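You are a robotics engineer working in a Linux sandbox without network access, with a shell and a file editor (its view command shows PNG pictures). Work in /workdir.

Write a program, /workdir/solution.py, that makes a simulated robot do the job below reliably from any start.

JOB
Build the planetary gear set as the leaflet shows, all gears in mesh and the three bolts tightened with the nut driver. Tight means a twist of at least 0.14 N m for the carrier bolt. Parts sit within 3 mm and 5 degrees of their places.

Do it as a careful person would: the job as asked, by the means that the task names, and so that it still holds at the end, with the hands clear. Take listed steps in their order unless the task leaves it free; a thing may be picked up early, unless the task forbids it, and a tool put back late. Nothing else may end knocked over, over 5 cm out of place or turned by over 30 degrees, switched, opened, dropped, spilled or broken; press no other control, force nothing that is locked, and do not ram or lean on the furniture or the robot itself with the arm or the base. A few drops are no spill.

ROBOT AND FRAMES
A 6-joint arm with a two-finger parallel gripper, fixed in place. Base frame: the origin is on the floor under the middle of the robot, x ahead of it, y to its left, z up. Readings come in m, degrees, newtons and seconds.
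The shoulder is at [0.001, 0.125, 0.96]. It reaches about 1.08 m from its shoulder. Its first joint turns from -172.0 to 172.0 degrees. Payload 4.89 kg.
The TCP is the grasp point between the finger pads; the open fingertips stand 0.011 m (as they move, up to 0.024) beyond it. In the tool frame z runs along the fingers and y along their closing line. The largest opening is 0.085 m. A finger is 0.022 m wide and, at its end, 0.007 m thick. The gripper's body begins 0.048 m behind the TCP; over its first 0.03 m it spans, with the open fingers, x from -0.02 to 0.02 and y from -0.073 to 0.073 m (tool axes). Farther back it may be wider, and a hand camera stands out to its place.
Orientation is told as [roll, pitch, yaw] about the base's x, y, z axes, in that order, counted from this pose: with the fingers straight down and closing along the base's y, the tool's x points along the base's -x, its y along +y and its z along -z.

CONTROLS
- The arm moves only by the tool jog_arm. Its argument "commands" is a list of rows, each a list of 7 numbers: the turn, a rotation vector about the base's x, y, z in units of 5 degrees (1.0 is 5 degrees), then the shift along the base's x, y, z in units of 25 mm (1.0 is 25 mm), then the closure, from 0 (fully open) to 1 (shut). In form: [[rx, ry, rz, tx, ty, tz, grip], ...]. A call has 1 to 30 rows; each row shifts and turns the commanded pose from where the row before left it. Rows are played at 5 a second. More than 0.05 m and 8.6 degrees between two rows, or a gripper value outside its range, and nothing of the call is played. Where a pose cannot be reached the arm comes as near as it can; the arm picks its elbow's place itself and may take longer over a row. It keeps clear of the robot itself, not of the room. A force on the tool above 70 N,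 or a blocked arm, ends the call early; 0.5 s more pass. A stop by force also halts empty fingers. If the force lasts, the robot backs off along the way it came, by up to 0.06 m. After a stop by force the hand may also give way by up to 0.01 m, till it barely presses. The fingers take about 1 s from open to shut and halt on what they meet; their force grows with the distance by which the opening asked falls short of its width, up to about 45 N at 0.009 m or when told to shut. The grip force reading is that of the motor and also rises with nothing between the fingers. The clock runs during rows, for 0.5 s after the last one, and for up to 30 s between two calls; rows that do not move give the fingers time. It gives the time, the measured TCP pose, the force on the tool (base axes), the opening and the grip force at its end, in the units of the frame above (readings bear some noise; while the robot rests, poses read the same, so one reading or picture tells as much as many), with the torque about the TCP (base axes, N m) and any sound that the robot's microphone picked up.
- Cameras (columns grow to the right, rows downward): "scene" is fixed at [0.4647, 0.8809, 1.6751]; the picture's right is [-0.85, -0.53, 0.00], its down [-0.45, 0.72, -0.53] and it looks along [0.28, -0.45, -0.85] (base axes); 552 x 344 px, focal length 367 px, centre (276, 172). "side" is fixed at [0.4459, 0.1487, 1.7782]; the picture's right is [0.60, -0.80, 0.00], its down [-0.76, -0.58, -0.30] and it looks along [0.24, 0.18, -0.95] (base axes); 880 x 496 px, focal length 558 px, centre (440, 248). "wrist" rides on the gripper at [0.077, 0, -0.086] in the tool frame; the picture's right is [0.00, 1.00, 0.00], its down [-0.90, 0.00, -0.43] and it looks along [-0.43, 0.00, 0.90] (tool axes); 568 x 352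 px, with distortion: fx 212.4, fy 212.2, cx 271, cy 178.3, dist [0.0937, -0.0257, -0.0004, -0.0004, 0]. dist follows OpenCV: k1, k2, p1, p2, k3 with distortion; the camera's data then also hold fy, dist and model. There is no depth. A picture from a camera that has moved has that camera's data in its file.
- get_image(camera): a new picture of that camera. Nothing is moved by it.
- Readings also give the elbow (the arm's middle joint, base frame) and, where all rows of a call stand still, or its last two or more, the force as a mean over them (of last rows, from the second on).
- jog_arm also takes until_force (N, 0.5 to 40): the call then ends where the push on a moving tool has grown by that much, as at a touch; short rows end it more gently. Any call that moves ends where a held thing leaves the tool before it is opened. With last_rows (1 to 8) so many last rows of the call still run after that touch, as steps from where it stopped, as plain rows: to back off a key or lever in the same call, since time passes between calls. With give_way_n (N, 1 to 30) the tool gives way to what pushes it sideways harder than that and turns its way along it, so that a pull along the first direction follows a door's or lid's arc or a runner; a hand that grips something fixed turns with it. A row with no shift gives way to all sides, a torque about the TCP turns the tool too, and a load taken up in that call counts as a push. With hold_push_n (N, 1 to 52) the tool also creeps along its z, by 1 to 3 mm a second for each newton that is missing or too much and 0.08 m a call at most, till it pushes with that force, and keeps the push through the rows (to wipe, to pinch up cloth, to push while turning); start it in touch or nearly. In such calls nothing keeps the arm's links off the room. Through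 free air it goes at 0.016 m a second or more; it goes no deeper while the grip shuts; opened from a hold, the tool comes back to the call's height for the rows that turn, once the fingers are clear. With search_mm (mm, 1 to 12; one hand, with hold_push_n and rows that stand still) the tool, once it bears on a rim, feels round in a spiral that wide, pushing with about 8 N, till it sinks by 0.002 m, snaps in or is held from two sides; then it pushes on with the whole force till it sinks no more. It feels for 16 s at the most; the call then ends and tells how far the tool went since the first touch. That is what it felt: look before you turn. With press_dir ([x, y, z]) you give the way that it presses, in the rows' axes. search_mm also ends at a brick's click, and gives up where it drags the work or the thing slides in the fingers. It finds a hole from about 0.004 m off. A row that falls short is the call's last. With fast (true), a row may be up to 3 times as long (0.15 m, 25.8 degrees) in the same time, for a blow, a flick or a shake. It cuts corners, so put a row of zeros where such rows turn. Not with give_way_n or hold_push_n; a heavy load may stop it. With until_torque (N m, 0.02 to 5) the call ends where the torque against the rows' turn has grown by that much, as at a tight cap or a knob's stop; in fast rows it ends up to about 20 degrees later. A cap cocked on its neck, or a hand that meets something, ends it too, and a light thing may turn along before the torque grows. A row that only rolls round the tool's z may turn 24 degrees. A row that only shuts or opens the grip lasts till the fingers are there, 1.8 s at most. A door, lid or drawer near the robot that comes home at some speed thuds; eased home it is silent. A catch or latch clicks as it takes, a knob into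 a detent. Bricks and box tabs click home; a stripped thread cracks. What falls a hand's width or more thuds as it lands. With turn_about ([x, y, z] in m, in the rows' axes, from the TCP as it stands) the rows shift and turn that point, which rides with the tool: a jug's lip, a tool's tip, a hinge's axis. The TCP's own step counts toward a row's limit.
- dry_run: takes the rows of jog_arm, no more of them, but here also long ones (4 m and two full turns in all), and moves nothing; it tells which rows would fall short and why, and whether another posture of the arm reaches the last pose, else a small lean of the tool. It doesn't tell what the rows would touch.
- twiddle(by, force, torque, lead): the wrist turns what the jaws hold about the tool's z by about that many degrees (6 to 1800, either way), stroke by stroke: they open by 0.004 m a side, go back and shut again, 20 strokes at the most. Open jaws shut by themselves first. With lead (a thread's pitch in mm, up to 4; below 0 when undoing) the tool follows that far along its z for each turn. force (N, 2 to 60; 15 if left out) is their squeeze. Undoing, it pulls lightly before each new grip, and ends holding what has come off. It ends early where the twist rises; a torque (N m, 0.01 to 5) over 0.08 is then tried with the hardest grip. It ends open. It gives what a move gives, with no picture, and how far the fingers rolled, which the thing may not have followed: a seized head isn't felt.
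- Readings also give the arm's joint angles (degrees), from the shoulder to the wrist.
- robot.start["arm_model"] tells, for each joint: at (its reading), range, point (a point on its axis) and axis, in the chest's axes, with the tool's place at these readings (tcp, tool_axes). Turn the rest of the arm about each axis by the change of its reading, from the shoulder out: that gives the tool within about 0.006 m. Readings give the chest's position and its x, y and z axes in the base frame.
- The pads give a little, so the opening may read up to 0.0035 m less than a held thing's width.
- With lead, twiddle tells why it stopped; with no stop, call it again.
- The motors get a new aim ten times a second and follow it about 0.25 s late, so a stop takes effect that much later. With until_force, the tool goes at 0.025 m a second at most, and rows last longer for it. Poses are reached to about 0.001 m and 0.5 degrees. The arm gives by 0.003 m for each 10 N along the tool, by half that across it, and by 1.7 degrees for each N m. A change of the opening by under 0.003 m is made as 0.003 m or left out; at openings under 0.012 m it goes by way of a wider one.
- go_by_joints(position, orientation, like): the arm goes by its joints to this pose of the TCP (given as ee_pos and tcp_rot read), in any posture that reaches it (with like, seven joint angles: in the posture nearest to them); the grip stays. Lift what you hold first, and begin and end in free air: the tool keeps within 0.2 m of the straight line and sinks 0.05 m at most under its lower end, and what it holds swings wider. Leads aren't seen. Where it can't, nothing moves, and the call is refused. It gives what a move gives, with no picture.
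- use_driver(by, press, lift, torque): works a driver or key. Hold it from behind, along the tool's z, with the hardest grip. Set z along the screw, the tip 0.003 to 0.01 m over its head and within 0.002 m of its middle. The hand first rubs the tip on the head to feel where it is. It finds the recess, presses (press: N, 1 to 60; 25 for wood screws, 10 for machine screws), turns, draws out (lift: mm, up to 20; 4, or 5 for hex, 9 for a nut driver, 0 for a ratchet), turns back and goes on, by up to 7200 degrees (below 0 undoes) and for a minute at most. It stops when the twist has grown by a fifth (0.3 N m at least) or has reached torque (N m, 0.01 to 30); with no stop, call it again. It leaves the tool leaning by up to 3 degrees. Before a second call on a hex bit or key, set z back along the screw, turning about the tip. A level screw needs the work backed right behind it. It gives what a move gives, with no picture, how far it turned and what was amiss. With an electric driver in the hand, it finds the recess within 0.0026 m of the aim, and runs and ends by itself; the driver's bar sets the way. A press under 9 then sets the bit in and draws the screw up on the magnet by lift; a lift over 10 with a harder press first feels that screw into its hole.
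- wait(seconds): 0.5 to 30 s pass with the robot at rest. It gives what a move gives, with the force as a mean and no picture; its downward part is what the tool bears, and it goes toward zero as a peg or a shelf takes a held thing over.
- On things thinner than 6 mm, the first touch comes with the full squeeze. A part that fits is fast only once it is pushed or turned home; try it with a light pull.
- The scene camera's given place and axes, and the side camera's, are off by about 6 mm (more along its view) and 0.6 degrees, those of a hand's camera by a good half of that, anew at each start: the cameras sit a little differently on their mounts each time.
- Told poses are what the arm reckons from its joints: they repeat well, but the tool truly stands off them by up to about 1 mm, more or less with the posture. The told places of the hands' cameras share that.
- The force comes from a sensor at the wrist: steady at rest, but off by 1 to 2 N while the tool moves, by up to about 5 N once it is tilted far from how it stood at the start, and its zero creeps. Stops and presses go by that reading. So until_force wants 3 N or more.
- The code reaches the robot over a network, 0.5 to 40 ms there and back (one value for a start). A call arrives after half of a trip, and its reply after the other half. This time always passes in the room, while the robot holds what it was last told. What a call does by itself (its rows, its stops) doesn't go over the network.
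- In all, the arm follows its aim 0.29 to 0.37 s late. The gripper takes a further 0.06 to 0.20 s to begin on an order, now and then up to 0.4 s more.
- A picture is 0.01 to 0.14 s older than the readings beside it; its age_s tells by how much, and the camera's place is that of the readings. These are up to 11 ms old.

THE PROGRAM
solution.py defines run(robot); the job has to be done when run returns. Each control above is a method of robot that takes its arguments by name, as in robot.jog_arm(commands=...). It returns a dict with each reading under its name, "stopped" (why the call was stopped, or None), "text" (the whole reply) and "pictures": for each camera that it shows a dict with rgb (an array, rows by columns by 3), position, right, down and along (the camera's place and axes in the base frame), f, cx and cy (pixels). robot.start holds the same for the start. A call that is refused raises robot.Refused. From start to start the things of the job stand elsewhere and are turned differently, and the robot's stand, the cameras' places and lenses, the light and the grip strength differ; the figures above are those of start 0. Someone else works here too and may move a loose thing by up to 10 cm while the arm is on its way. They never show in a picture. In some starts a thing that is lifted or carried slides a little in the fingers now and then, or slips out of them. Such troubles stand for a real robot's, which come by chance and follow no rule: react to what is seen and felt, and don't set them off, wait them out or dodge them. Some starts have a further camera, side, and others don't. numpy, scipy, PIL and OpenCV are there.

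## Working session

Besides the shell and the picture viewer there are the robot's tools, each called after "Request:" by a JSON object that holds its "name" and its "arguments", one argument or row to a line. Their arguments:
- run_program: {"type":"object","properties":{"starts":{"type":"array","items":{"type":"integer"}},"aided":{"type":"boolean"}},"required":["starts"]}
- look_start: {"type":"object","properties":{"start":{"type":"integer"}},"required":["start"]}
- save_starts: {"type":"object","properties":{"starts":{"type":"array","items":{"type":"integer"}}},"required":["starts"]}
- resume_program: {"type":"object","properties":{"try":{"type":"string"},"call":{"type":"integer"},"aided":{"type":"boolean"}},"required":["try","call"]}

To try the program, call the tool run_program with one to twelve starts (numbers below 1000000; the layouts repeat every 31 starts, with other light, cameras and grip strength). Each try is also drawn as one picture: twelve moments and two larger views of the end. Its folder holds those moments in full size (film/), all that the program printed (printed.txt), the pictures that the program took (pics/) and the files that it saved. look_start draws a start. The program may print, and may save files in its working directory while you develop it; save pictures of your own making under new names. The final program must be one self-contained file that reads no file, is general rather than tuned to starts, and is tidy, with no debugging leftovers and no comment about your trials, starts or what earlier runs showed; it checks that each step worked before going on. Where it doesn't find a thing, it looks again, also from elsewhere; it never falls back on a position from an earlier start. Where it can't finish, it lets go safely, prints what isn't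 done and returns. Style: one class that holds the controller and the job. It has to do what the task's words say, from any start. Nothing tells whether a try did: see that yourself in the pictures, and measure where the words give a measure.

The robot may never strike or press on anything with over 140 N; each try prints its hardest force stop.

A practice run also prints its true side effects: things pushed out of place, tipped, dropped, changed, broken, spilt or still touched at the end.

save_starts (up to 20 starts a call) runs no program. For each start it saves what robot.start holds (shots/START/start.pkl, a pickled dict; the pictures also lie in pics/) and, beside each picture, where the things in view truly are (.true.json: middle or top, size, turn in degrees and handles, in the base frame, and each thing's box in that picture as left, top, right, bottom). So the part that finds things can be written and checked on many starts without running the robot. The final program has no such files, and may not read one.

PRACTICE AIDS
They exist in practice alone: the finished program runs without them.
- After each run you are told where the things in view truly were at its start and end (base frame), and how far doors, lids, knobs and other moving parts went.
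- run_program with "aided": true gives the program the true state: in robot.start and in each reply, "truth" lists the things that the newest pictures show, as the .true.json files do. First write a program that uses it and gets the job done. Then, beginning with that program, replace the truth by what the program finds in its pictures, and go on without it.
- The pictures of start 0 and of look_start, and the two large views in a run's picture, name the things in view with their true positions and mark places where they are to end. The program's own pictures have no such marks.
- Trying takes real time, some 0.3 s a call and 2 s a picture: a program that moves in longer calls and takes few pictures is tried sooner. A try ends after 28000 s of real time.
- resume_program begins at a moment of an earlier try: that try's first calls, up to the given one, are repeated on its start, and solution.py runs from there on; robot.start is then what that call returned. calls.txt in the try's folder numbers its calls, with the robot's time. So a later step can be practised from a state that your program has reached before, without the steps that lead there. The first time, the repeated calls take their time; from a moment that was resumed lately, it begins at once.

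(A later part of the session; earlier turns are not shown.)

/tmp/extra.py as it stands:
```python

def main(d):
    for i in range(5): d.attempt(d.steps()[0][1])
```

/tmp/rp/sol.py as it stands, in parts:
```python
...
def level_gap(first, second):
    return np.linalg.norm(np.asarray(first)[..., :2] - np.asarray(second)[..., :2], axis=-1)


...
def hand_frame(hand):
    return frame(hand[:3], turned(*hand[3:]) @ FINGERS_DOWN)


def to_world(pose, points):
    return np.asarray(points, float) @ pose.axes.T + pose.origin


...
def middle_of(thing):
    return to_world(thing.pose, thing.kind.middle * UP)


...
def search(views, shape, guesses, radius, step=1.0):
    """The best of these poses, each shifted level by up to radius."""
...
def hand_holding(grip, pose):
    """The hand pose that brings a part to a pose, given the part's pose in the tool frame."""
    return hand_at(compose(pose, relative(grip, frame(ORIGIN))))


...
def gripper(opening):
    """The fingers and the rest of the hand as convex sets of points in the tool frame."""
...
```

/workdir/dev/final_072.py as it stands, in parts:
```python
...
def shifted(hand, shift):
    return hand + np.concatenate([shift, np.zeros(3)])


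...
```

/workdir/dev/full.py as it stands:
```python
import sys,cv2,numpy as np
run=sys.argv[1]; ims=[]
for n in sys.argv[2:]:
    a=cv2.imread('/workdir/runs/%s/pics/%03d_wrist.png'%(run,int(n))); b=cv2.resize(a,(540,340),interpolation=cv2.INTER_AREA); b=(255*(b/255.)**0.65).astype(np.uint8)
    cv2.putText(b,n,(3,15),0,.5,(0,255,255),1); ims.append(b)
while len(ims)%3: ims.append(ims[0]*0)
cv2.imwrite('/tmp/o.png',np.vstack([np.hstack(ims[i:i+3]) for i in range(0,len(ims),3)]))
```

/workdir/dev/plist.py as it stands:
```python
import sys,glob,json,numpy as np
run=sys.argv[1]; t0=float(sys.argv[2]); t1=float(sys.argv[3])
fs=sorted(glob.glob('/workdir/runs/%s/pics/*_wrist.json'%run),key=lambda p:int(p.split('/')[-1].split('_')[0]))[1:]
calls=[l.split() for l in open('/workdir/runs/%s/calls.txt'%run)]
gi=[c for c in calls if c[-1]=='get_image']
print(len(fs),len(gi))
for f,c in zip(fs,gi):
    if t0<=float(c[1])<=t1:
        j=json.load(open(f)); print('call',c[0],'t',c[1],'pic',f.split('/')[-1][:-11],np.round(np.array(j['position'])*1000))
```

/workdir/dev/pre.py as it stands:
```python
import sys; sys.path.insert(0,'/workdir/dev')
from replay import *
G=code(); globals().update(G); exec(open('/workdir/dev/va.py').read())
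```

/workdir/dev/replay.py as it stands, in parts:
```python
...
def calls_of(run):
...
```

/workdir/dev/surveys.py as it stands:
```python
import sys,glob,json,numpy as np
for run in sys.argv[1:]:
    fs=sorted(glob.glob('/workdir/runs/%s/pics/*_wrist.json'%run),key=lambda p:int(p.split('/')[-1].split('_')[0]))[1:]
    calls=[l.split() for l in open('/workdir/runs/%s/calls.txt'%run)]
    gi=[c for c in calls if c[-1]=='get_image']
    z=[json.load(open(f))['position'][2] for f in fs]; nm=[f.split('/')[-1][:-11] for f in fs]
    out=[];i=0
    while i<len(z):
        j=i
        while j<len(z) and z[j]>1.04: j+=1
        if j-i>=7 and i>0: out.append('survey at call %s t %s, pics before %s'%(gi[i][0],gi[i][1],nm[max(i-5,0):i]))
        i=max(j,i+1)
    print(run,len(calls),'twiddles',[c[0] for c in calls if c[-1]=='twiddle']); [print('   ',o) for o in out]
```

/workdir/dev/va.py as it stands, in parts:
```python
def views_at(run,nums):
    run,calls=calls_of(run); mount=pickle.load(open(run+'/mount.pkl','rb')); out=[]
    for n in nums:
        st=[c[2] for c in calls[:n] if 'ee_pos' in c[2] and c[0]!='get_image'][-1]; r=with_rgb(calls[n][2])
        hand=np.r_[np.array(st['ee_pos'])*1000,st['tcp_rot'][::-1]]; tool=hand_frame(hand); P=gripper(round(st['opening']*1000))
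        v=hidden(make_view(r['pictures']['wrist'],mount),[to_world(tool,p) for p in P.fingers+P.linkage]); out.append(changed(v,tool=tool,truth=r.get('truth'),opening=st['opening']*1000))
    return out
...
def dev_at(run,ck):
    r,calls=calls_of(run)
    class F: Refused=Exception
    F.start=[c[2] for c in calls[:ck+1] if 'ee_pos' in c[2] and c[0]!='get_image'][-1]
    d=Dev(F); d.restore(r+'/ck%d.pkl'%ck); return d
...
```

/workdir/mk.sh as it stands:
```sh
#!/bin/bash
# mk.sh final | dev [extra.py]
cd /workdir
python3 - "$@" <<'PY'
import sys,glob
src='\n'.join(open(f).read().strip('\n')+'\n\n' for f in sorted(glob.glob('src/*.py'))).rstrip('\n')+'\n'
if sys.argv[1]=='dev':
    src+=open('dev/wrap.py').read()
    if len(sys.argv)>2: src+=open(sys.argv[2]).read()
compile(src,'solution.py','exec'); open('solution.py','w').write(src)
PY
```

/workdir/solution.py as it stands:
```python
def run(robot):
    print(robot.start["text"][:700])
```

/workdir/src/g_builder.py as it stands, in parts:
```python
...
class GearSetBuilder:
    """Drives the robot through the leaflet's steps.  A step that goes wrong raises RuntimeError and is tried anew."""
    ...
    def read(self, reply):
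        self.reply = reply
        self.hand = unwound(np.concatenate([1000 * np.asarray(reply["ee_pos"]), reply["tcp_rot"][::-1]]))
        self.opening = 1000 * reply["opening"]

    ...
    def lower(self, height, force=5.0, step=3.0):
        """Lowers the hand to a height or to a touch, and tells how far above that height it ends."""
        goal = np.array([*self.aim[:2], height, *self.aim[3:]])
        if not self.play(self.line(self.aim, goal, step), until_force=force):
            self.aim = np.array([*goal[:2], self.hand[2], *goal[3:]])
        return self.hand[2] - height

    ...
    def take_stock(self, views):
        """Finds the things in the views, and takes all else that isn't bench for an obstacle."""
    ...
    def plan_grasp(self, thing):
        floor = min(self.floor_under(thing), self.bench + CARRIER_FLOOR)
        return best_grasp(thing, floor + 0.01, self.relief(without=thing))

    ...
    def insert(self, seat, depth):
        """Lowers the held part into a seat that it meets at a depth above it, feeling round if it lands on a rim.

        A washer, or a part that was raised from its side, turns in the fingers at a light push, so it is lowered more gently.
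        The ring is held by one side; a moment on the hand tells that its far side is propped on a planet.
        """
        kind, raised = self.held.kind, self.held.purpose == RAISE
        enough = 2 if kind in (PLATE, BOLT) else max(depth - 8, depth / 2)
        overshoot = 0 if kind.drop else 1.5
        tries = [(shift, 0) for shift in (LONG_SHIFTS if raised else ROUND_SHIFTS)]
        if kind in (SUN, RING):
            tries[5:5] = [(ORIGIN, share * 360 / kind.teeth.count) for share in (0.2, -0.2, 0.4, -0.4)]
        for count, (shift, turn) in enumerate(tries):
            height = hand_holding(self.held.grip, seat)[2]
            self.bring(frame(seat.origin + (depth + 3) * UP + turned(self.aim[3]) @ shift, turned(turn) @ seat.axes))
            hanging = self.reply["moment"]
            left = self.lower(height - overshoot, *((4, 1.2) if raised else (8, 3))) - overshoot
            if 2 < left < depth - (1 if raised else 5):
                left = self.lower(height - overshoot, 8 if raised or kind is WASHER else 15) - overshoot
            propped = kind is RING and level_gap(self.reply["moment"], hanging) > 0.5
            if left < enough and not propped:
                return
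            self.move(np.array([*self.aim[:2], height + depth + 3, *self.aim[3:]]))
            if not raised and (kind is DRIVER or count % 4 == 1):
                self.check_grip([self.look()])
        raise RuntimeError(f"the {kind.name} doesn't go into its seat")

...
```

Request:
{"name": "resume_program", "arguments": {
  "try": "072_start575",
  "call": 107
}}

```text
start 575: the program ran to its end; ended at 233 s after 0 calls; force stops 0; side effects: gs washer0 is still touched; picture: runs/078_start575/film.png
truly, at the start (base frame, m): planet carrier middle [0.688, 0.382, 0.757], turned -89.0 degrees; bronze thrust washer middle [0.637, 0.732, 0.759], turned -83.0 degrees; bronze thrust washer middle [0.643, 0.684, 0.759], turned -83.0 degrees; bronze thrust washer middle [0.649, 0.636, 0.759], turned -83.0 degrees; bronze thrust washer middle [0.655, 0.589, 0.759], turned -83.0 degrees; needle bearing middle [0.754, 0.596, 0.749], turned -26.0 degrees; planet gear middle [0.599, 0.256, 0.749], turned 16.0 degrees; needle bearing middle [0.666, 0.517, 0.749], turned -178.0 degrees; planet gear middle [0.592, 0.126, 0.749], turned 100.0 degrees; needle bearing middle [0.508, 0.644, 0.749], turned -66.0 degrees; planet gear middle [0.55, 0.478, 0.749], turned -38.0 degrees; sun gear middle [0.783, 0.541, 0.768], turned -97.0 degrees; ring gear middle [0.798, 0.187, 0.756], turned 164.0 degrees; carrier plate middle [0.802, 0.707, 0.75], turned 119.0 degrees; thrust bearing middle [0.746, 0.003, 0.745], turned -107.0 degrees; carrier bolt middle [0.873, 0.421, 0.747], turned 33.0 degrees
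truly, at the end (base frame, m): planet carrier middle [0.688, 0.382, 0.757], turned -89.0 degrees; bronze thrust washer middle [0.637, 0.732, 0.759], turned -83.0 degrees; bronze thrust washer middle [0.651, 0.402, 0.751], turned -149.0 degrees; bronze thrust washer middle [0.723, 0.403, 0.751], turned -98.0 degrees; bronze thrust washer middle [0.688, 0.381, 0.751], turned -71.0 degrees; needle bearing middle [0.754, 0.596, 0.749], turned -26.0 degrees; planet gear middle [0.599, 0.256, 0.749], turned 16.0 degrees; needle bearing middle [0.666, 0.517, 0.749], turned -178.0 degrees; planet gear middle [0.592, 0.126, 0.749], turned 100.0 degrees; needle bearing middle [0.508, 0.644, 0.749], turned -66.0 degrees; planet gear middle [0.55, 0.478, 0.749], turned -38.0 degrees; sun gear middle [0.783, 0.541, 0.768], turned -97.0 degrees; ring gear middle [0.798, 0.187, 0.756], turned 164.0 degrees; carrier plate middle [0.802, 0.707, 0.75], turned 119.0 degrees; thrust bearing middle [0.746, 0.003, 0.745], turned -107.0 degrees; carrier bolt middle [0.873, 0.421, 0.747], turned 33.0 degrees
time: 233.0
ee_pos: [0.6376, 0.7291, 0.7768]
tcp_rot: [-0.1, -8.1, 72.1]
contact_force: [0.0, 0.3, 0.2]
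mean force: [0.14, -0.1, 0.14]
moment: [-0.05, 0.01, 0.0]
opening: 0.0297
grasp_force: 44.3
joint angles: [42.3, 72.6, 0.0, 29.6, 109.3, 86.1, -29.5]
elbow: [0.3551, 0.2779, 1.0871]
joints allow a turn about the tool's z of: [200.0, -140.0]
chest position: [0.0001, 0.0001, 0.9601]
chest axes: [[1.0, 0.0, 0.0], [0.0, 1.0, 0.0], [0.0, 0.0, 1.0]]
```

Request:
{"name": "resume_program", "arguments": {
  "try": "072_start575",
  "call": 114
}}

```text
start 575: the program ran to its end; ended at 245 s after 0 calls; force stops 1, the hardest at 70 N; side effects: gs washer0 is still touched; picture: runs/079_start575/film.png
truly, at the start (base frame, m): planet carrier middle [0.688, 0.382, 0.757], turned -89.0 degrees; bronze thrust washer middle [0.637, 0.732, 0.759], turned -83.0 degrees; bronze thrust washer middle [0.643, 0.684, 0.759], turned -83.0 degrees; bronze thrust washer middle [0.649, 0.636, 0.759], turned -83.0 degrees; bronze thrust washer middle [0.655, 0.589, 0.759], turned -83.0 degrees; needle bearing middle [0.754, 0.596, 0.749], turned -26.0 degrees; planet gear middle [0.599, 0.256, 0.749], turned 16.0 degrees; needle bearing middle [0.666, 0.517, 0.749], turned -178.0 degrees; planet gear middle [0.592, 0.126, 0.749], turned 100.0 degrees; needle bearing middle [0.508, 0.644, 0.749], turned -66.0 degrees; planet gear middle [0.55, 0.478, 0.749], turned -38.0 degrees; sun gear middle [0.783, 0.541, 0.768], turned -97.0 degrees; ring gear middle [0.798, 0.187, 0.756], turned 164.0 degrees; carrier plate middle [0.802, 0.707, 0.75], turned 119.0 degrees; thrust bearing middle [0.746, 0.003, 0.745], turned -107.0 degrees; carrier bolt middle [0.873, 0.421, 0.747], turned 33.0 degrees
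truly, at the end (base frame, m): planet carrier middle [0.687, 0.381, 0.757], turned -90.0 degrees; bronze thrust washer middle [0.688, 0.34, 0.758], turned -62.0 degrees; bronze thrust washer middle [0.651, 0.401, 0.751], turned -149.0 degrees; bronze thrust washer middle [0.723, 0.402, 0.751], turned -99.0 degrees; bronze thrust washer middle [0.687, 0.381, 0.751], turned -71.0 degrees; needle bearing middle [0.754, 0.596, 0.749], turned -26.0 degrees; planet gear middle [0.599, 0.256, 0.749], turned 16.0 degrees; needle bearing middle [0.666, 0.517, 0.749], turned -178.0 degrees; planet gear middle [0.592, 0.126, 0.749], turned 100.0 degrees; needle bearing middle [0.508, 0.644, 0.749], turned -66.0 degrees; planet gear middle [0.55, 0.478, 0.749], turned -38.0 degrees; sun gear middle [0.783, 0.541, 0.768], turned -97.0 degrees; ring gear middle [0.798, 0.187, 0.756], turned 164.0 degrees; carrier plate middle [0.802, 0.707, 0.75], turned 119.0 degrees; thrust bearing middle [0.746, 0.003, 0.745], turned -107.0 degrees; carrier bolt middle [0.873, 0.421, 0.747], turned 33.0 degrees
time: 244.8
ee_pos: [0.6885, 0.3367, 0.7753]
tcp_rot: [-0.1, -8.4, 93.0]
contact_force: [-0.2, 0.3, 0.9]
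moment: [-0.05, -0.03, -0.03]
opening: 0.0297
grasp_force: 45.0
joint angles: [14.5, 43.1, 0.0, 88.1, 133.1, 81.8, -78.3]
elbow: [0.3399, 0.0801, 1.2698]
joints allow a turn about the tool's z of: [250.0, -90.0]
chest position: [0.0001, 0.0001, 0.9601]
chest axes: [[1.0, 0.0, 0.0], [0.0, 1.0, 0.0], [0.0, 0.0, 1.0]]
stops so far: 1, the hardest at 70 N
stopped in row 8: the force on the tool passed its limit at 70 N (the readings are from after the stop); the commanded pose is now the measured one
```

```bash
cd /workdir && python3 - <<'E'
import sys; sys.path.insert(0,'dev'); from ed import *
B='src/g_builder.py'
sub(B,"        overshoot = 0 if kind.drop else 1.5\n","")
sub(B,"""            height = hand_holding(self.held.grip, seat)[2]
""","""            hand = hand_holding(self.held.grip, seat)
            tips = to_world(hand_frame(hand), np.vstack(gripper(round(self.opening)).fingers))[:, 2].min()
            height, overshoot = hand[2], min(0 if kind.drop else 1.5, tips - self.bench - CARRIER_FLOOR - 3)
""")
sub(B,"""        The ring is held by one side; a moment on the hand tells that its far side is propped on a planet.
""","""        The ring is held by one side; a moment on the hand tells that its far side is propped on a planet.
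        The fingertips always stop short of the carrier's floor.
""")
import glob,re,numpy as np
rows=[]
for f in sorted(glob.glob('runs/0[4-6]*/log.txt')):
    L=open(f).read().split('\n')
    for i,l in enumerate(L):
        if l.startswith('SITS') and 'ring gear' in l:
            js=[x for x in L[max(i-7,0):i] if x.startswith('   #')]
            k=[n for n,x in enumerate(js) if "'until_force': 8" in x]
            if not k or k[-1]==0: continue
            last=[n for n,x in enumerate(js) if "until_force" in x][-1]
            g=lambda x,c: np.array(eval(re.search(c+r' (\[[^\]]*\])',x).group(1)))
            rows.append((round(float(np.hypot(*(g(js[last],' M')-g(js[k[-1]-1],' M'))[:2])),2),round(float((g(js[last],' F')-g(js[k[-1]-1],' F'))[2]),1),last-k[-1],'True' in l,f[5:17]))
print(len(rows)); print([r[0] for r in sorted(rows)]); [print(r) for r in sorted(rows) if r[0]>0.24 or not r[3] or r[2]]
E
```

```text
47
[0.03, 0.04, 0.05, 0.05, 0.08, 0.09, 0.1, 0.1, 0.11, 0.11, 0.12, 0.13, 0.13, 0.14, 0.14, 0.14, 0.14, 0.15, 0.16, 0.16, 0.16, 0.16, 0.16, 0.16, 0.16, 0.17, 0.17, 0.17, 0.17, 0.18, 0.18, 0.19, 0.2, 0.21, 0.21, 0.22, 0.23, 0.24, 0.25, 0.25, 0.26, 0.29, 0.3, 0.37, 0.44, 0.65, 0.7]
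(0.05, 9.0, 1, True, '058_start367')
(0.08, 8.5, 1, True, '059_start427')
(0.09, 7.3, 1, True, '054_start362')
(0.1, 9.2, 1, True, '058_start366')
(0.1, 10.7, 1, True, '069_start515')
(0.11, 5.9, 1, True, '059_start407')
(0.11, 9.2, 1, True, '053_start348')
(0.12, 7.9, 1, True, '054_start356')
(0.13, 8.5, 1, True, '058_start368')
(0.13, 9.4, 1, True, '054_start364')
(0.14, 5.9, 1, True, '053_start347')
(0.14, 8.3, 1, True, '053_start350')
(0.14, 9.0, 1, True, '058_start372')
(0.14, 9.5, 1, True, '057_start357')
(0.15, 9.2, 1, True, '059_start431')
(0.16, 5.5, 1, True, '051_start329')
(0.16, 7.5, 1, True, '069_start510')
(0.16, 8.1, 1, True, '058_start369')
(0.16, 8.1, 1, True, '069_start512')
(0.16, 8.9, 1, True, '069_start514')
(0.16, 9.0, 1, True, '051_start312')
(0.16, 9.6, 1, True, '058_start371')
(0.17, 8.3, 1, True, '059_start404')
(0.17, 9.7, 1, True, '058_start370')
(0.17, 9.8, 1, True, '054_start363')
(0.17, 10.3, 1, True, '053_start349')
(0.18, 7.8, 1, True, '051_start311')
(0.18, 8.6, 1, True, '069_start508')
(0.19, 7.6, 1, True, '051_start324')
(0.2, 9.1, 1, True, '069_start511')
(0.21, 8.3, 1, True, '053_start344')
(0.21, 8.7, 1, True, '054_start359')
(0.22, 8.7, 1, True, '051_start330')
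(0.23, 8.7, 1, True, '053_start351')
(0.24, 9.0, 1, True, '051_start327')
(0.25, 9.0, 1, True, '054_start352')
(0.25, 9.0, 1, True, '059_start419')
(0.26, 8.9, 1, True, '058_start365')
(0.29, 8.6, 1, True, '053_start346')
(0.3, 3.0, 0, True, '055_start357')
(0.37, 2.4, 0, True, '059_start415')
(0.44, 9.4, 1, True, '053_start345')
(0.65, 9.5, 1, False, '054_start357')
(0.7, 6.6, 1, True, '054_start353')
```

```bash
cd /workdir && python3 - <<'E'
import sys; sys.path.insert(0,'dev'); from ed import *
sub('src/g_builder.py','level_gap(self.reply["moment"], hanging) > 0.5','level_gap(self.reply["moment"], hanging) > 0.35')
E
nproc; cat > /tmp/reg.py <<'E'
import sys,io,contextlib as cl
exec(open('/workdir/dev/pre.py').read())
run=sys.argv[1]; r,calls=calls_of(run)
ck=min(int(os.path.basename(f)[2:-4]) for f in glob.glob(r+'/ck*.pkl'))
with cl.redirect_stdout(io.StringIO()):
    d=dev_at(run,ck)
    nums=[i for i in range(1,ck) if calls[i][0]=='get_image' and calls[i][1]['camera']=='wrist' and [c[2] for c in calls[:i] if c[0]!='get_image'][-1]['ee_pos'][2]>0.95]
    def summary():
        out=[]
        for t in d.things:
            if t.kind.radius<25:
                g=GearSetBuilder.plan_grasp(d,t) if t.kind.radius<10 else None
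                out.append((t.kind.name,middle_of(t),t.score,g and round(g.cost)))
        return out
    old=summary(); GearSetBuilder.take_stock(d,views_at(run,nums)); new=summary()
msg=[]
for o in old:
    m=[n for n in new if n[0]==o[0] and level_gap(n[1],o[1])<8]
    if not m: msg.append('LOST %s %s %.2f'%(o[0],o[1].round(),o[2]))
    elif o[2]>0.28 and ((o[3] is None)!=(m[0][3] is None) or o[3] and abs(o[3]-m[0][3])>12): msg.append('GRASP %s %s %s->%s'%(o[0],o[1].round(),o[3],m[0][3]))
for n in new:
    if not [o for o in old if n[0]==o[0] and level_gap(n[1],o[1])<8] and n[2]>0.28: msg.append('NEW %s %s %.2f'%(n[0],n[1].round(),n[2]))
print(run,'bolts',sorted([round(float(n[2]),2) for n in new if n[0]=='bolt'])[::-1],'; '.join(msg))
E
python3 - <<'E' > /tmp/runs.txt
import glob,os
best={}
for f in sorted(glob.glob('/workdir/runs/0[3-7]*/mount.pkl')):
    r=os.path.dirname(f); cks=[int(os.path.basename(c)[2:-4]) for c in glob.glob(r+'/ck*.pkl')]
    if cks and 30<min(cks)<60 and os.path.exists(r+'/calls.pkl') and open(r+'/calls.txt').readline().startswith('1 '): best[int(r.split('start')[1])%31]=os.path.basename(r)
print('\n'.join(best[k] for k in sorted(best)))
E
wc -l /tmp/runs.txt; time (cat /tmp/runs.txt | OMP_NUM_THREADS=1 OPENBLAS_NUM_THREADS=1 timeout 560 xargs -P $(nproc) -n1 python3 /tmp/reg.py 2>&1 | cut -c1-260)
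```

```text
2
31 /tmp/runs.txt
059_start404 bolts [0.53, 0.4, 0.35, 0.27, 0.23] 
Traceback (most recent call last):
  File "/tmp/reg.py", line 3, in <module>
    run=sys.argv[1]; r,calls=calls_of(run)
                             ~~~~~~~~^^^^^
  File "/workdir/dev/replay.py", line 14, in calls_of
    if 'wrist' in r['pictures']: stem=files[i][:-len('wrist.png')]; i+=1
                                      ~~~~~^^^
IndexError: list index out of range
058_start372 bolts [0.57, 0.54, 0.48, 0.44, 0.26] LOST needle bearing [943.  95. 747.] 0.28
Traceback (most recent call last):
  File "/tmp/reg.py", line 3, in <module>
    run=sys.argv[1]; r,calls=calls_of(run)
                             ~~~~~~~~^^^^^
  File "/workdir/dev/replay.py", line 14, in calls_of
    if 'wrist' in r['pictures']: stem=files[i][:-len('wrist.png')]; i+=1
                                      ~~~~~^^^
IndexError: list index out of range
Traceback (most recent call last):
  File "/tmp/reg.py", line 3, in <module>
    run=sys.argv[1]; r,calls=calls_of(run)
                             ~~~~~~~~^^^^^
  File "/workdir/dev/replay.py", line 14, in calls_of
    if 'wrist' in r['pictures']: stem=files[i][:-len('wrist.png')]; i+=1
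                                      ~~~~~^^^
IndexError: list index out of range
059_start407 bolts [0.57, 0.5, 0.45, 0.33, 0.25] GRASP bolt [644. 686. 749.] 287->264; LOST needle bearing [928. 214. 747.] 0.26
Traceback (most recent call last):
  File "/tmp/reg.py", line 3, in <module>
    run=sys.argv[1]; r,calls=calls_of(run)
                             ~~~~~~~~^^^^^
  File "/workdir/dev/replay.py", line 14, in calls_of
    if 'wrist' in r['pictures']: stem=files[i][:-len('wrist.png')]; i+=1
                                      ~~~~~^^^
IndexError: list index out of range
063_start502 bolts [0.49, 0.49, 0.45, 0.28, 0.22] LOST needle bearing [1119. -434.  750.] 0.23
Traceback (most recent call last):
  File "/tmp/reg.py", line 3, in <module>
    run=sys.argv[1]; r,calls=calls_of(run)
                             ~~~~~~~~^^^^^
  File "/workdir/dev/replay.py", line 14, in calls_of
    if 'wrist' in r['pictures']: stem=files[i][:-len('wrist.png')]; i+=1
                                      ~~~~~^^^
IndexError: list index out of range
Traceback (most recent call last):
  File "/tmp/reg.py", line 3, in <module>
    run=sys.argv[1]; r,calls=calls_of(run)
                             ~~~~~~~~^^^^^
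  File "/workdir/dev/replay.py", line 14, in calls_of
    if 'wrist' in r['pictures']: stem=files[i][:-len('wrist.png')]; i+=1
                                      ~~~~~^^^
IndexError: list index out of range
059_start411 bolts [0.51, 0.43, 0.38, 0.33, 0.32] LOST needle bearing [530. 417. 760.] 0.23; LOST needle bearing [907. 136. 748.] 0.29
054_start352 bolts [0.51, 0.5, 0.48, 0.27] LOST bolt [624. 751. 749.] 0.45; LOST needle bearing [1013. -350.  750.] 0.30
069_start508 bolts [0.44, 0.43, 0.41, 0.31, 0.24] LOST needle bearing [542. 475. 753.] 0.31
069_start509 bolts [0.48, 0.48, 0.45, 0.32, 0.32] 
069_start510 bolts [0.53, 0.48, 0.43, 0.27, 0.23] LOST needle bearing [902. 283. 747.] 0.28; LOST needle bearing [1038. -264.  750.] 0.23
071_start232 bolts [0.49, 0.47, 0.35, 0.28, 0.24] 
069_start512 bolts [0.51, 0.51, 0.46, 0.23] 
071_start544 bolts [0.53, 0.51, 0.5, 0.26, 0.24] LOST bolt [659. 753. 747.] 0.30; LOST needle bearing [581. 766. 755.] 0.27
069_start514 bolts [0.56, 0.48, 0.43, 0.25] LOST needle bearing [741. 624. 748.] 0.30
069_start515 bolts [0.58, 0.53, 0.5] LOST needle bearing [998. 497. 749.] 0.24
059_start423 bolts [0.5, 0.45, 0.38] 
054_start362 bolts [0.51, 0.45, 0.36] GRASP needle bearing [ 408. -377.  749.] 236->None; LOST bolt [ 884. -371.  749.] 0.25; LOST needle bearing [ 976. -377.  748.] 0.26
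054_start363 bolts [0.49, 0.46, 0.44, 0.34, 0.32] LOST bolt [736. 230. 743.] 0.24; NEW bolt [662. 730. 753.] 0.34
054_start364 bolts [0.56, 0.54, 0.5, 0.39, 0.28] LOST needle bearing [869.  91. 753.] 0.28; LOST needle bearing [977. 515. 749.] 0.24
059_start427 bolts [0.54, 0.51, 0.47, 0.32, 0.28] LOST needle bearing [874. 249. 747.] 0.28; LOST needle bearing [1105.  260.  748.] 0.23
058_start366 bolts [0.57, 0.57, 0.46, 0.4, 0.31] GRASP bolt [940. 382. 748.] 117->216; LOST bolt [609. 468. 757.] 0.26; LOST needle bearing [986. 156. 748.] 0.30; NEW bolt [919. 526. 746.] 0.46
058_start367 bolts [0.54, 0.49, 0.47, 0.46] LOST bolt [547. 777. 748.] 0.38
058_start368 bolts [0.51, 0.5, 0.44, 0.34, 0.22] GRASP bolt [560. 432. 752.] 343->None; LOST bolt [671. 557. 751.] 0.22; LOST needle bearing [963. -63. 753.] 0.24
059_start431 bolts [0.52, 0.48, 0.46, 0.23] LOST needle bearing [1013. -352.  748.] 0.31
058_start370 bolts [0.5, 0.5, 0.43, 0.27, 0.25] LOST needle bearing [975. 399. 747.] 0.31; LOST needle bearing [972.  -5. 748.] 0.25
058_start371 bolts [0.5, 0.48, 0.41, 0.25] LOST bolt [ 964. -366.  745.] 0.26
real	8m43.026s
user	16m22.696s
sys	0m21.465s
```

```bash
cd /workdir && ./mk.sh final && cp solution.py dev/final_080.py && python3 -c "import solution" && awk 'length>132' solution.py; rm -rf __pycache__; df -h /workdir | tail -1
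```

```text
    for lift, names in ((8, ("steel", "wood")), (12, ("brass", "bronze", "dark")), (20, ("brass", "dark", "blue")), (85, ("blue",))):
            refine([view], CARRIER.shape, thing.pose, (5, 5, 5, 2, 2, 2)) for view, thing in zip(views, found) if thing.score > 0.45]
/dev/vda        252G   14G   68G  17% /
```

Request:
{"name": "run_program", "arguments": {
  "starts": [585,586,587,588,589,590,591,592]
}}

```text
start 585: the program ran to its end; ended at 1237 s after 602 calls; force stops 0; side effects: none; picture: runs/080_start585/film.png
truly, at the start (base frame, m): planet carrier middle [0.768, 0.229, 0.757], turned 36.0 degrees; bronze thrust washer middle [0.651, 0.58, 0.759], turned -95.0 degrees; bronze thrust washer middle [0.647, 0.532, 0.759], turned -95.0 degrees; bronze thrust washer middle [0.643, 0.484, 0.759], turned -95.0 degrees; bronze thrust washer middle [0.639, 0.437, 0.759], turned -95.0 degrees; needle bearing middle [0.732, 0.442, 0.749], turned 134.0 degrees; planet gear middle [0.536, -0.023, 0.749], turned -87.0 degrees; needle bearing middle [0.553, 0.233, 0.749], turned -91.0 degrees; planet gear middle [0.583, 0.283, 0.749], turned -14.0 degrees; needle bearing middle [0.527, 0.315, 0.749], turned 138.0 degrees; planet gear middle [0.611, -0.057, 0.749], turned 164.0 degrees; sun gear middle [0.806, 0.385, 0.768], turned -95.0 degrees; ring gear middle [0.739, 0.044, 0.756], turned -89.0 degrees; carrier plate middle [0.842, 0.484, 0.75], turned 179.0 degrees; thrust bearing middle [0.573, 0.074, 0.745], turned -147.0 degrees; carrier bolt middle [0.59, 0.156, 0.747], turned -174.0 degrees
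truly, at the end (base frame, m): planet carrier middle [0.769, 0.229, 0.757], turned 35.0 degrees; bronze thrust washer middle [0.773, 0.188, 0.751], turned -147.0 degrees; bronze thrust washer middle [0.731, 0.246, 0.751], turned -148.0 degrees; bronze thrust washer middle [0.802, 0.252, 0.751], turned -113.0 degrees; bronze thrust washer middle [0.769, 0.229, 0.751], turned -125.0 degrees; needle bearing middle [0.773, 0.188, 0.761], turned 105.0 degrees; planet gear middle [0.802, 0.253, 0.761], turned -109.0 degrees; needle bearing middle [0.802, 0.253, 0.761], turned -100.0 degrees; planet gear middle [0.773, 0.188, 0.761], turned -12.0 degrees; needle bearing middle [0.732, 0.246, 0.761], turned 105.0 degrees; planet gear middle [0.731, 0.246, 0.761], turned -155.0 degrees; sun gear middle [0.769, 0.229, 0.78], turned -104.0 degrees; ring gear middle [0.768, 0.228, 0.766], turned -137.0 degrees; carrier plate middle [0.769, 0.229, 0.781], turned 155.0 degrees; thrust bearing middle [0.769, 0.229, 0.796], turned -142.0 degrees; carrier bolt middle [0.765, 0.271, 0.773], turned -40.0 degrees
The gear set is built and its bolts are tight.

start 586: the program ran to its end; ended at 1368 s after 678 calls; force stops 0; side effects: none; picture: runs/080_start586/film.png
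truly, at the start (base frame, m): planet carrier middle [0.642, 0.323, 0.757], turned -99.0 degrees; bronze thrust washer middle [0.618, 0.652, 0.759], turned -90.0 degrees; bronze thrust washer middle [0.618, 0.604, 0.759], turned -90.0 degrees; bronze thrust washer middle [0.618, 0.556, 0.759], turned -90.0 degrees; bronze thrust washer middle [0.618, 0.508, 0.759], turned -90.0 degrees; needle bearing middle [0.752, 0.73, 0.749], turned 20.0 degrees; planet gear middle [0.546, 0.163, 0.749], turned 139.0 degrees; needle bearing middle [0.5, 0.512, 0.749], turned 165.0 degrees; planet gear middle [0.511, 0.39, 0.749], turned 45.0 degrees; needle bearing middle [0.562, 0.764, 0.749], turned 61.0 degrees; planet gear middle [0.584, 0.055, 0.749], turned 28.0 degrees; sun gear middle [0.481, 0.606, 0.768], turned -170.0 degrees; ring gear middle [0.738, 0.137, 0.756], turned 78.0 degrees; carrier plate middle [0.749, 0.529, 0.75], turned -21.0 degrees; thrust bearing middle [0.543, -0.02, 0.745], turned 69.0 degrees; carrier bolt middle [0.523, 0.623, 0.753], turned 169.0 degrees
truly, at the end (base frame, m): planet carrier middle [0.641, 0.324, 0.757], turned -101.0 degrees; bronze thrust washer middle [0.634, 0.283, 0.751], turned -81.0 degrees; bronze thrust washer middle [0.61, 0.351, 0.751], turned -153.0 degrees; bronze thrust washer middle [0.679, 0.338, 0.751], turned -92.0 degrees; bronze thrust washer middle [0.641, 0.325, 0.751], turned -98.0 degrees; needle bearing middle [0.633, 0.283, 0.761], turned 20.0 degrees; planet gear middle [0.68, 0.338, 0.761], turned 138.0 degrees; needle bearing middle [0.68, 0.338, 0.761], turned -177.0 degrees; planet gear middle [0.633, 0.283, 0.761], turned 19.0 degrees; needle bearing middle [0.61, 0.351, 0.761], turned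 49.0 degrees; planet gear middle [0.61, 0.351, 0.761], turned 42.0 degrees; sun gear middle [0.641, 0.324, 0.78], turned 180.0 degrees; ring gear middle [0.641, 0.324, 0.766], turned 42.0 degrees; carrier plate middle [0.641, 0.324, 0.781], turned 19.0 degrees; thrust bearing middle [0.641, 0.324, 0.796], turned 103.0 degrees; carrier bolt middle [0.649, 0.365, 0.773], turned 117.0 degrees
The gear set is built and its bolts are tight.

start 587: the program ran to its end; ended at 1351 s after 670 calls; force stops 0; side effects: none; picture: runs/080_start587/film.png
truly, at the start (base frame, m): planet carrier middle [0.621, 0.225, 0.757], turned 27.0 degrees; bronze thrust washer middle [0.668, 0.552, 0.759], turned -90.0 degrees; bronze thrust washer middle [0.668, 0.504, 0.759], turned -90.0 degrees; bronze thrust washer middle [0.668, 0.456, 0.759], turned -90.0 degrees; bronze thrust washer middle [0.668, 0.408, 0.759], turned -90.0 degrees; needle bearing middle [0.552, 0.419, 0.749], turned 52.0 degrees; planet gear middle [0.559, -0.038, 0.749], turned -160.0 degrees; needle bearing middle [0.54, 0.558, 0.749], turned 43.0 degrees; planet gear middle [0.586, -0.147, 0.749], turned -62.0 degrees; needle bearing middle [0.892, 0.249, 0.749], turned 76.0 degrees; planet gear middle [0.59, 0.038, 0.749], turned 179.0 degrees; sun gear middle [0.81, 0.494, 0.768], turned -96.0 degrees; ring gear middle [0.828, 0.057, 0.756], turned -86.0 degrees; carrier plate middle [0.779, 0.639, 0.75], turned -98.0 degrees; thrust bearing middle [0.775, 0.243, 0.745], turned 126.0 degrees; carrier bolt middle [0.549, 0.489, 0.747], turned 123.0 degrees
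truly, at the end (base frame, m): planet carrier middle [0.622, 0.225, 0.757], turned 26.0 degrees; bronze thrust washer middle [0.618, 0.184, 0.751], turned 85.0 degrees; bronze thrust washer middle [0.588, 0.248, 0.751], turned -145.0 degrees; bronze thrust washer middle [0.658, 0.243, 0.751], turned -94.0 degrees; bronze thrust washer middle [0.622, 0.225, 0.751], turned -43.0 degrees; needle bearing middle [0.658, 0.243, 0.761], turned 44.0 degrees; planet gear middle [0.659, 0.243, 0.761], turned -69.0 degrees; needle bearing middle [0.587, 0.248, 0.761], turned -9.0 degrees; planet gear middle [0.619, 0.184, 0.761], turned -22.0 degrees; needle bearing middle [0.619, 0.184, 0.761], turned 57.0 degrees; planet gear middle [0.587, 0.248, 0.761], turned -93.0 degrees; sun gear middle [0.622, 0.225, 0.78], turned -94.0 degrees; ring gear middle [0.622, 0.225, 0.766], turned -41.0 degrees; carrier plate middle [0.622, 0.225, 0.781], turned -94.0 degrees; thrust bearing middle [0.622, 0.226, 0.796], turned 107.0 degrees; carrier bolt middle [0.624, 0.267, 0.773], turned -115.0 degrees
The gear set is built and its bolts are tight.

start 588: the program ran to its end; ended at 1458 s after 722 calls; force stops 0; side effects: none; picture: runs/080_start588/film.png
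truly, at the start (base frame, m): planet carrier middle [0.708, 0.341, 0.757], turned -88.0 degrees; bronze thrust washer middle [0.668, 0.652, 0.759], turned -90.0 degrees; bronze thrust washer middle [0.668, 0.604, 0.759], turned -90.0 degrees; bronze thrust washer middle [0.668, 0.556, 0.759], turned -90.0 degrees; bronze thrust washer middle [0.668, 0.508, 0.759], turned -90.0 degrees; needle bearing middle [0.555, 0.427, 0.749], turned -73.0 degrees; planet gear middle [0.54, 0.485, 0.749], turned -169.0 degrees; needle bearing middle [0.726, 0.47, 0.749], turned 179.0 degrees; planet gear middle [0.738, 0.217, 0.749], turned 73.0 degrees; needle bearing middle [0.835, 0.634, 0.749], turned -23.0 degrees; planet gear middle [0.555, 0.365, 0.749], turned 36.0 degrees; sun gear middle [0.871, 0.467, 0.768], turned 118.0 degrees; ring gear middle [0.611, 0.108, 0.756], turned 178.0 degrees; carrier plate middle [0.698, 0.769, 0.75], turned -66.0 degrees; thrust bearing middle [0.585, -0.08, 0.745], turned -44.0 degrees; carrier bolt middle [0.847, 0.403, 0.747], turned -131.0 degrees
truly, at the end (base frame, m): planet carrier middle [0.708, 0.342, 0.757], turned -88.0 degrees; bronze thrust washer middle [0.709, 0.301, 0.751], turned 128.0 degrees; bronze thrust washer middle [0.672, 0.361, 0.751], turned -140.0 degrees; bronze thrust washer middle [0.743, 0.364, 0.751], turned -109.0 degrees; bronze thrust washer middle [0.708, 0.342, 0.751], turned -139.0 degrees; needle bearing middle [0.743, 0.364, 0.761], turned -111.0 degrees; planet gear middle [0.743, 0.364, 0.761], turned 57.0 degrees; needle bearing middle [0.672, 0.362, 0.761], turned 165.0 degrees; planet gear middle [0.709, 0.301, 0.761], turned 32.0 degrees; needle bearing middle [0.709, 0.301,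 0.761], turned -28.0 degrees; planet gear middle [0.673, 0.362, 0.761], turned 79.0 degrees; sun gear middle [0.708, 0.342, 0.78], turned 131.0 degrees; ring gear middle [0.708, 0.343, 0.766], turned 151.0 degrees; carrier plate middle [0.708, 0.342, 0.781], turned -88.0 degrees; thrust bearing middle [0.708, 0.342, 0.796], turned -17.0 degrees; carrier bolt middle [0.707, 0.384, 0.773], turned 35.0 degrees
The gear set is built and its bolts are tight.

start 589: the program ran to its end; ended at 1450 s after 653 calls; force stops 0; side effects: none; picture: runs/080_start589/film.png
truly, at the start (base frame, m): planet carrier middle [0.804, 0.344, 0.757], turned -111.0 degrees; bronze thrust washer middle [0.738, 0.633, 0.759], turned -100.0 degrees; bronze thrust washer middle [0.73, 0.585, 0.759], turned -100.0 degrees; bronze thrust washer middle [0.721, 0.538, 0.759], turned -100.0 degrees; bronze thrust washer middle [0.712, 0.491, 0.759], turned -100.0 degrees; needle bearing middle [0.572, 0.698, 0.749], turned 82.0 degrees; planet gear middle [0.546, 0.06, 0.749], turned 40.0 degrees; needle bearing middle [0.771, 0.722, 0.749], turned 52.0 degrees; planet gear middle [0.682, 0.162, 0.749], turned 177.0 degrees; needle bearing middle [0.646, 0.334, 0.749], turned 68.0 degrees; planet gear middle [0.558, -0.008, 0.749], turned -2.0 degrees; sun gear middle [0.612, 0.404, 0.768], turned 177.0 degrees; ring gear middle [0.791, 0.108, 0.756], turned -176.0 degrees; carrier plate middle [0.873, 0.687, 0.75], turned 52.0 degrees; thrust bearing middle [0.646, 0.236, 0.745], turned -107.0 degrees; carrier bolt middle [0.712, 0.806, 0.747], turned 50.0 degrees
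truly, at the end (base frame, m): planet carrier middle [0.803, 0.344, 0.757], turned -111.0 degrees; bronze thrust washer middle [0.788, 0.305, 0.751], turned -79.0 degrees; bronze thrust washer middle [0.777, 0.376, 0.751], turned -162.0 degrees; bronze thrust washer middle [0.844, 0.351, 0.751], turned -119.0 degrees; bronze thrust washer middle [0.803, 0.344, 0.751], turned -97.0 degrees; needle bearing middle [0.777, 0.376, 0.761], turned 71.0 degrees; planet gear middle [0.546, 0.06, 0.749], turned 40.0 degrees; needle bearing middle [0.824, 0.775, 0.749], turned 53.0 degrees; planet gear middle [0.682, 0.162, 0.749], turned 177.0 degrees; needle bearing middle [0.844, 0.351, 0.761], turned 77.0 degrees; planet gear middle [0.558, -0.008, 0.749], turned -2.0 degrees; sun gear middle [0.612, 0.404, 0.768], turned 177.0 degrees; ring gear middle [0.791, 0.108, 0.756], turned -176.0 degrees; carrier plate middle [0.873, 0.687, 0.75], turned 52.0 degrees; thrust bearing middle [0.646, 0.236, 0.745], turned -107.0 degrees; carrier bolt middle [0.712, 0.806, 0.747], turned 50.0 degrees
Stopped because the fingers missed the needle bearing. Not done: fit a needle bearing; fit a planet gear; fit a planet gear; fit a planet gear; fit a sun gear; fit a ring gear; fit a carrier plate; fit a bolt; fit a bolt; fit a bolt; tighten a bolt; tighten a bolt; tighten a bolt; put the nut driver back; fit a thrust bearing.

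start 590: the program ran to its end; ended at 1307 s after 664 calls; force stops 0; side effects: none; picture: runs/080_start590/film.png
truly, at the start (base frame, m): planet carrier middle [0.68, 0.369, 0.757], turned -82.0 degrees; bronze thrust washer middle [0.668, 0.652, 0.759], turned -90.0 degrees; bronze thrust washer middle [0.668, 0.604, 0.759], turned -90.0 degrees; bronze thrust washer middle [0.668, 0.556, 0.759], turned -90.0 degrees; bronze thrust washer middle [0.668, 0.508, 0.759], turned -90.0 degrees; needle bearing middle [0.859, 0.46, 0.749], turned 10.0 degrees; planet gear middle [0.538, 0.217, 0.749], turned 134.0 degrees; needle bearing middle [0.881, 0.603, 0.749], turned 169.0 degrees; planet gear middle [0.551, 0.125, 0.749], turned -77.0 degrees; needle bearing middle [0.622, 0.252, 0.749], turned 137.0 degrees; planet gear middle [0.638, 0.198, 0.749], turned 170.0 degrees; sun gear middle [0.54, 0.553, 0.768], turned 19.0 degrees; ring gear middle [0.751, 0.162, 0.756], turned -89.0 degrees; carrier plate middle [0.783, 0.597, 0.75], turned 15.0 degrees; thrust bearing middle [0.801, -0.017, 0.745], turned -142.0 degrees; carrier bolt middle [0.557, 0.417, 0.747], turned 88.0 degrees
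truly, at the end (base frame, m): planet carrier middle [0.68, 0.369, 0.757], turned -82.0 degrees; bronze thrust washer middle [0.686, 0.328, 0.751], turned 95.0 degrees; bronze thrust washer middle [0.641, 0.385, 0.751], turned -138.0 degrees; bronze thrust washer middle [0.712, 0.395, 0.751], turned -72.0 degrees; bronze thrust washer middle [0.68, 0.369, 0.751], turned -133.0 degrees; needle bearing middle [0.642, 0.384, 0.761], turned -7.0 degrees; planet gear middle [0.642, 0.385, 0.761], turned 83.0 degrees; needle bearing middle [0.686, 0.329, 0.761], turned 162.0 degrees; planet gear middle [0.713, 0.395, 0.761], turned -58.0 degrees; needle bearing middle [0.713, 0.395, 0.761], turned 79.0 degrees; planet gear middle [0.686, 0.328, 0.761], turned 134.0 degrees; sun gear middle [0.68, 0.369, 0.78], turned -1.0 degrees; ring gear middle [0.681, 0.369, 0.766], turned -22.0 degrees; carrier plate middle [0.681, 0.369, 0.781], turned 38.0 degrees; thrust bearing middle [0.68, 0.37, 0.796], turned -123.0 degrees; carrier bolt middle [0.674, 0.411, 0.773], turned -99.0 degrees
The gear set is built and its bolts are tight.

start 591: the program ran to its end; ended at 1269 s after 635 calls; force stops 0; side effects: none; picture: runs/080_start591/film.png
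truly, at the start (base frame, m): planet carrier middle [0.67, 0.254, 0.757], turned 95.0 degrees; bronze thrust washer middle [0.698, 0.538, 0.759], turned -95.0 degrees; bronze thrust washer middle [0.694, 0.49, 0.759], turned -95.0 degrees; bronze thrust washer middle [0.69, 0.442, 0.759], turned -95.0 degrees; bronze thrust washer middle [0.685, 0.394, 0.759], turned -95.0 degrees; needle bearing middle [0.545, 0.499, 0.749], turned -78.0 degrees; planet gear middle [0.567, 0.115, 0.749], turned -10.0 degrees; needle bearing middle [0.581, 0.645, 0.749], turned -39.0 degrees; planet gear middle [0.866, 0.22, 0.749], turned -179.0 degrees; needle bearing middle [0.537, 0.254, 0.749], turned 140.0 degrees; planet gear middle [0.576, -0.145, 0.749], turned 84.0 degrees; sun gear middle [0.828, 0.333, 0.768], turned -174.0 degrees; ring gear middle [0.789, 0.036, 0.756], turned -25.0 degrees; carrier plate middle [0.83, 0.549, 0.75], turned -80.0 degrees; thrust bearing middle [0.626, 0.021, 0.745], turned 116.0 degrees; carrier bolt middle [0.535, 0.395, 0.747], turned -141.0 degrees
truly, at the end (base frame, m): planet carrier middle [0.671, 0.254, 0.757], turned 95.0 degrees; bronze thrust washer middle [0.708, 0.236, 0.751], turned 170.0 degrees; bronze thrust washer middle [0.637, 0.23, 0.751], turned -127.0 degrees; bronze thrust washer middle [0.667, 0.295, 0.751], turned -78.0 degrees; bronze thrust washer middle [0.671, 0.253, 0.751], turned -143.0 degrees; needle bearing middle [0.637, 0.23, 0.761], turned -111.0 degrees; planet gear middle [0.667, 0.295, 0.761], turned 71.0 degrees; needle bearing middle [0.708, 0.236, 0.761], turned -84.0 degrees; planet gear middle [0.708, 0.237, 0.761], turned -98.0 degrees; needle bearing middle [0.667, 0.295, 0.761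], turned 109.0 degrees; planet gear middle [0.637, 0.23, 0.761], turned 72.0 degrees; sun gear middle [0.671, 0.254, 0.78], turned -165.0 degrees; ring gear middle [0.671, 0.253, 0.766], turned -17.0 degrees; carrier plate middle [0.671, 0.254, 0.781], turned -25.0 degrees; thrust bearing middle [0.671, 0.253, 0.796], turned 132.0 degrees; carrier bolt middle [0.674, 0.212, 0.773], turned -105.0 degrees
The gear set is built and its bolts are tight.

start 592: the program ran to its end; ended at 1271 s after 622 calls; force stops 0; side effects: none; picture: runs/080_start592/film.png
truly, at the start (base frame, m): planet carrier middle [0.783, 0.262, 0.757], turned 178.0 degrees; bronze thrust washer middle [0.618, 0.552, 0.759], turned -90.0 degrees; bronze thrust washer middle [0.618, 0.504, 0.759], turned -90.0 degrees; bronze thrust washer middle [0.618, 0.456, 0.759], turned -90.0 degrees; bronze thrust washer middle [0.618, 0.408, 0.759], turned -90.0 degrees; needle bearing middle [0.558, 0.329, 0.749], turned -16.0 degrees; planet gear middle [0.593, -0.068, 0.749], turned 86.0 degrees; needle bearing middle [0.511, 0.498, 0.749], turned 105.0 degrees; planet gear middle [0.496, 0.294, 0.749], turned -22.0 degrees; needle bearing middle [0.469, 0.443, 0.749], turned 78.0 degrees; planet gear middle [0.517, -0.142, 0.749], turned 116.0 degrees; sun gear middle [0.484, 0.573, 0.768], turned 33.0 degrees; ring gear middle [0.716, 0.068, 0.756], turned -39.0 degrees; carrier plate middle [0.744, 0.467, 0.75], turned 18.0 degrees; thrust bearing middle [0.5, 0.187, 0.745], turned -69.0 degrees; carrier bolt middle [0.777, 0.621, 0.747], turned 134.0 degrees
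truly, at the end (base frame, m): planet carrier middle [0.783, 0.262, 0.757], turned 177.0 degrees; bronze thrust washer middle [0.802, 0.225, 0.751], turned -36.0 degrees; bronze thrust washer middle [0.742, 0.264, 0.751], turned -147.0 degrees; bronze thrust washer middle [0.805, 0.296, 0.751], turned -83.0 degrees; bronze thrust washer middle [0.783, 0.262, 0.751], turned -114.0 degrees; needle bearing middle [0.805, 0.297, 0.761], turned -28.0 degrees; planet gear middle [0.801, 0.225, 0.761], turned 151.0 degrees; needle bearing middle [0.802, 0.225, 0.761], turned 116.0 degrees; planet gear middle [0.741, 0.264, 0.761], turned -63.0 degrees; needle bearing middle [0.742, 0.264, 0.761], turned 49.0 degrees; planet gear middle [0.805, 0.297, 0.761], turned 128.0 degrees; sun gear middle [0.783, 0.262, 0.78], turned -2.0 degrees; ring gear middle [0.782, 0.261, 0.766], turned -63.0 degrees; carrier plate middle [0.783, 0.262, 0.781], turned 58.0 degrees; thrust bearing middle [0.783, 0.261, 0.796], turned -72.0 degrees; carrier bolt middle [0.825, 0.26, 0.773], turned -165.0 degrees
The gear set is built and its bolts are tight.
```

Request:
{"name": "save_starts", "arguments": {
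  "starts": [589]
}}

```text
shots/589: start.pkl, pics/000_scene.true.json, pics/000_wrist.true.json, pics/000_side.true.json
```

```bash
cd /workdir; python3 dev/surveys.py 080_start{585,586,587,588,589,590,591,592}
```

```text
080_start585 602 twiddles ['359', '402', '441']
080_start586 678 twiddles ['396', '459', '522']
080_start587 670 twiddles ['403', '441', '512']
    survey at call 180 t 363.8, pics before ['183', '185', '193', '196', '198']
080_start588 722 twiddles ['432', '496', '549']
    survey at call 201 t 388.7, pics before ['208', '210', '216', '219', '221']
080_start589 653 twiddles []
    survey at call 171 t 332.8, pics before ['179', '181', '187', '191', '193']
    survey at call 205 t 415.1, pics before ['220', '222', '224', '228', '230']
    survey at call 258 t 540.4, pics before ['276', '280', '282', '285', '287']
    survey at call 313 t 665.3, pics before ['336', '339', '342', '345', '347']
    survey at call 372 t 801.9, pics before ['391', '394', '396', '400', '402']
    survey at call 435 t 942.4, pics before ['457', '460', '462', '465', '467']
    survey at call 490 t 1072.9, pics before ['522', '525', '527', '530', '532']
    survey at call 543 t 1197.1, pics before ['576', '579', '581', '584', '586']
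    survey at call 598 t 1324.0, pics before ['634', '637', '639', '642', '644']
080_start590 664 twiddles ['386', '441', '494']
080_start591 635 twiddles ['365', '423', '477']
080_start592 622 twiddles ['347', '399', '458']
```

```bash
cd /workdir && python3 dev/plist.py 080_start589 315 334 | tr '\n' ';'; python3 dev/plist.py 080_start589 390 416 | tr '\n' ';'; python3 dev/plist.py 080_start589 470 541 | tr '\n' ';';  python3 dev/plist.py 080_start589 590 666 | tr '\n' ';'; echo; sed -n '245,258p' runs/080_start589/calls.txt | cut -d' ' -f1,2,4 | cut -c1-14| tr '\n' ';'; python3 dev/full.py 080_start589 193 228 230 276 282 287 347 402 467 532 586 644
```

```text
257 257;call 164 t 318.1 pic 191 [659. 671. 867.];call 166 t 320.1 pic 193 [697. 638. 857.];call 171 t 332.8 pic 198 [ 466. -165. 1068.];257 257;call 198 t 401.4 pic 228 [714. 594. 852.];call 200 t 403.4 pic 230 [674. 550. 842.];call 205 t 415.1 pic 235 [ 486. -106. 1067.];257 257;call 234 t 488.8 pic 267 [473. 415. 917.];call 236 t 492.4 pic 269 [517. 446. 917.];call 238 t 495.0 pic 271 [490. 438. 918.];call 241 t 504.0 pic 274 [586. 569. 918.];call 243 t 506.6 pic 276 [558. 561. 918.];call 246 t 514.8 pic 280 [664. 698. 842.];call 248 t 516.9 pic 282 [630. 734. 831.];call 251 t 525.7 pic 285 [757. 585. 934.];call 253 t 528.3 pic 287 [746. 586. 934.];call 258 t 540.4 pic 292 [ 455. -191. 1068.];257 257;call 289 t 616.0 pic 326 [585. 570. 921.];call 291 t 618.6 pic 328 [556. 562. 921.];call 295 t 629.6 pic 332 [473. 415. 918.];call 297 t 633.2 pic 334 [517. 446. 918.];call 299 t 635.8 pic 336 [491. 438. 918.];call 302 t 643.2 pic 339 [606. 752. 854.];call 304 t 645.2 pic 342 [644. 720. 831.];call 307 t 652.2 pic 345 [609. 491. 914.];call 309 t 654.5 pic 347 [549. 491. 904.];call 313 t 665.3 pic 351 [ 477. -136.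 1067.];
245 514.8 jog_;246 514.8 get_;247 516.9 jog_;248 516.9 get_;249 519.5 jog_;250 525.7 jog_;251 525.7 get_;252 528.3 jog_;253 528.3 get_;254 531.0 jog_;255 532.4 jog_;256 539.1 jog_;257 540.4 jog_;258 540.4 get_;
```

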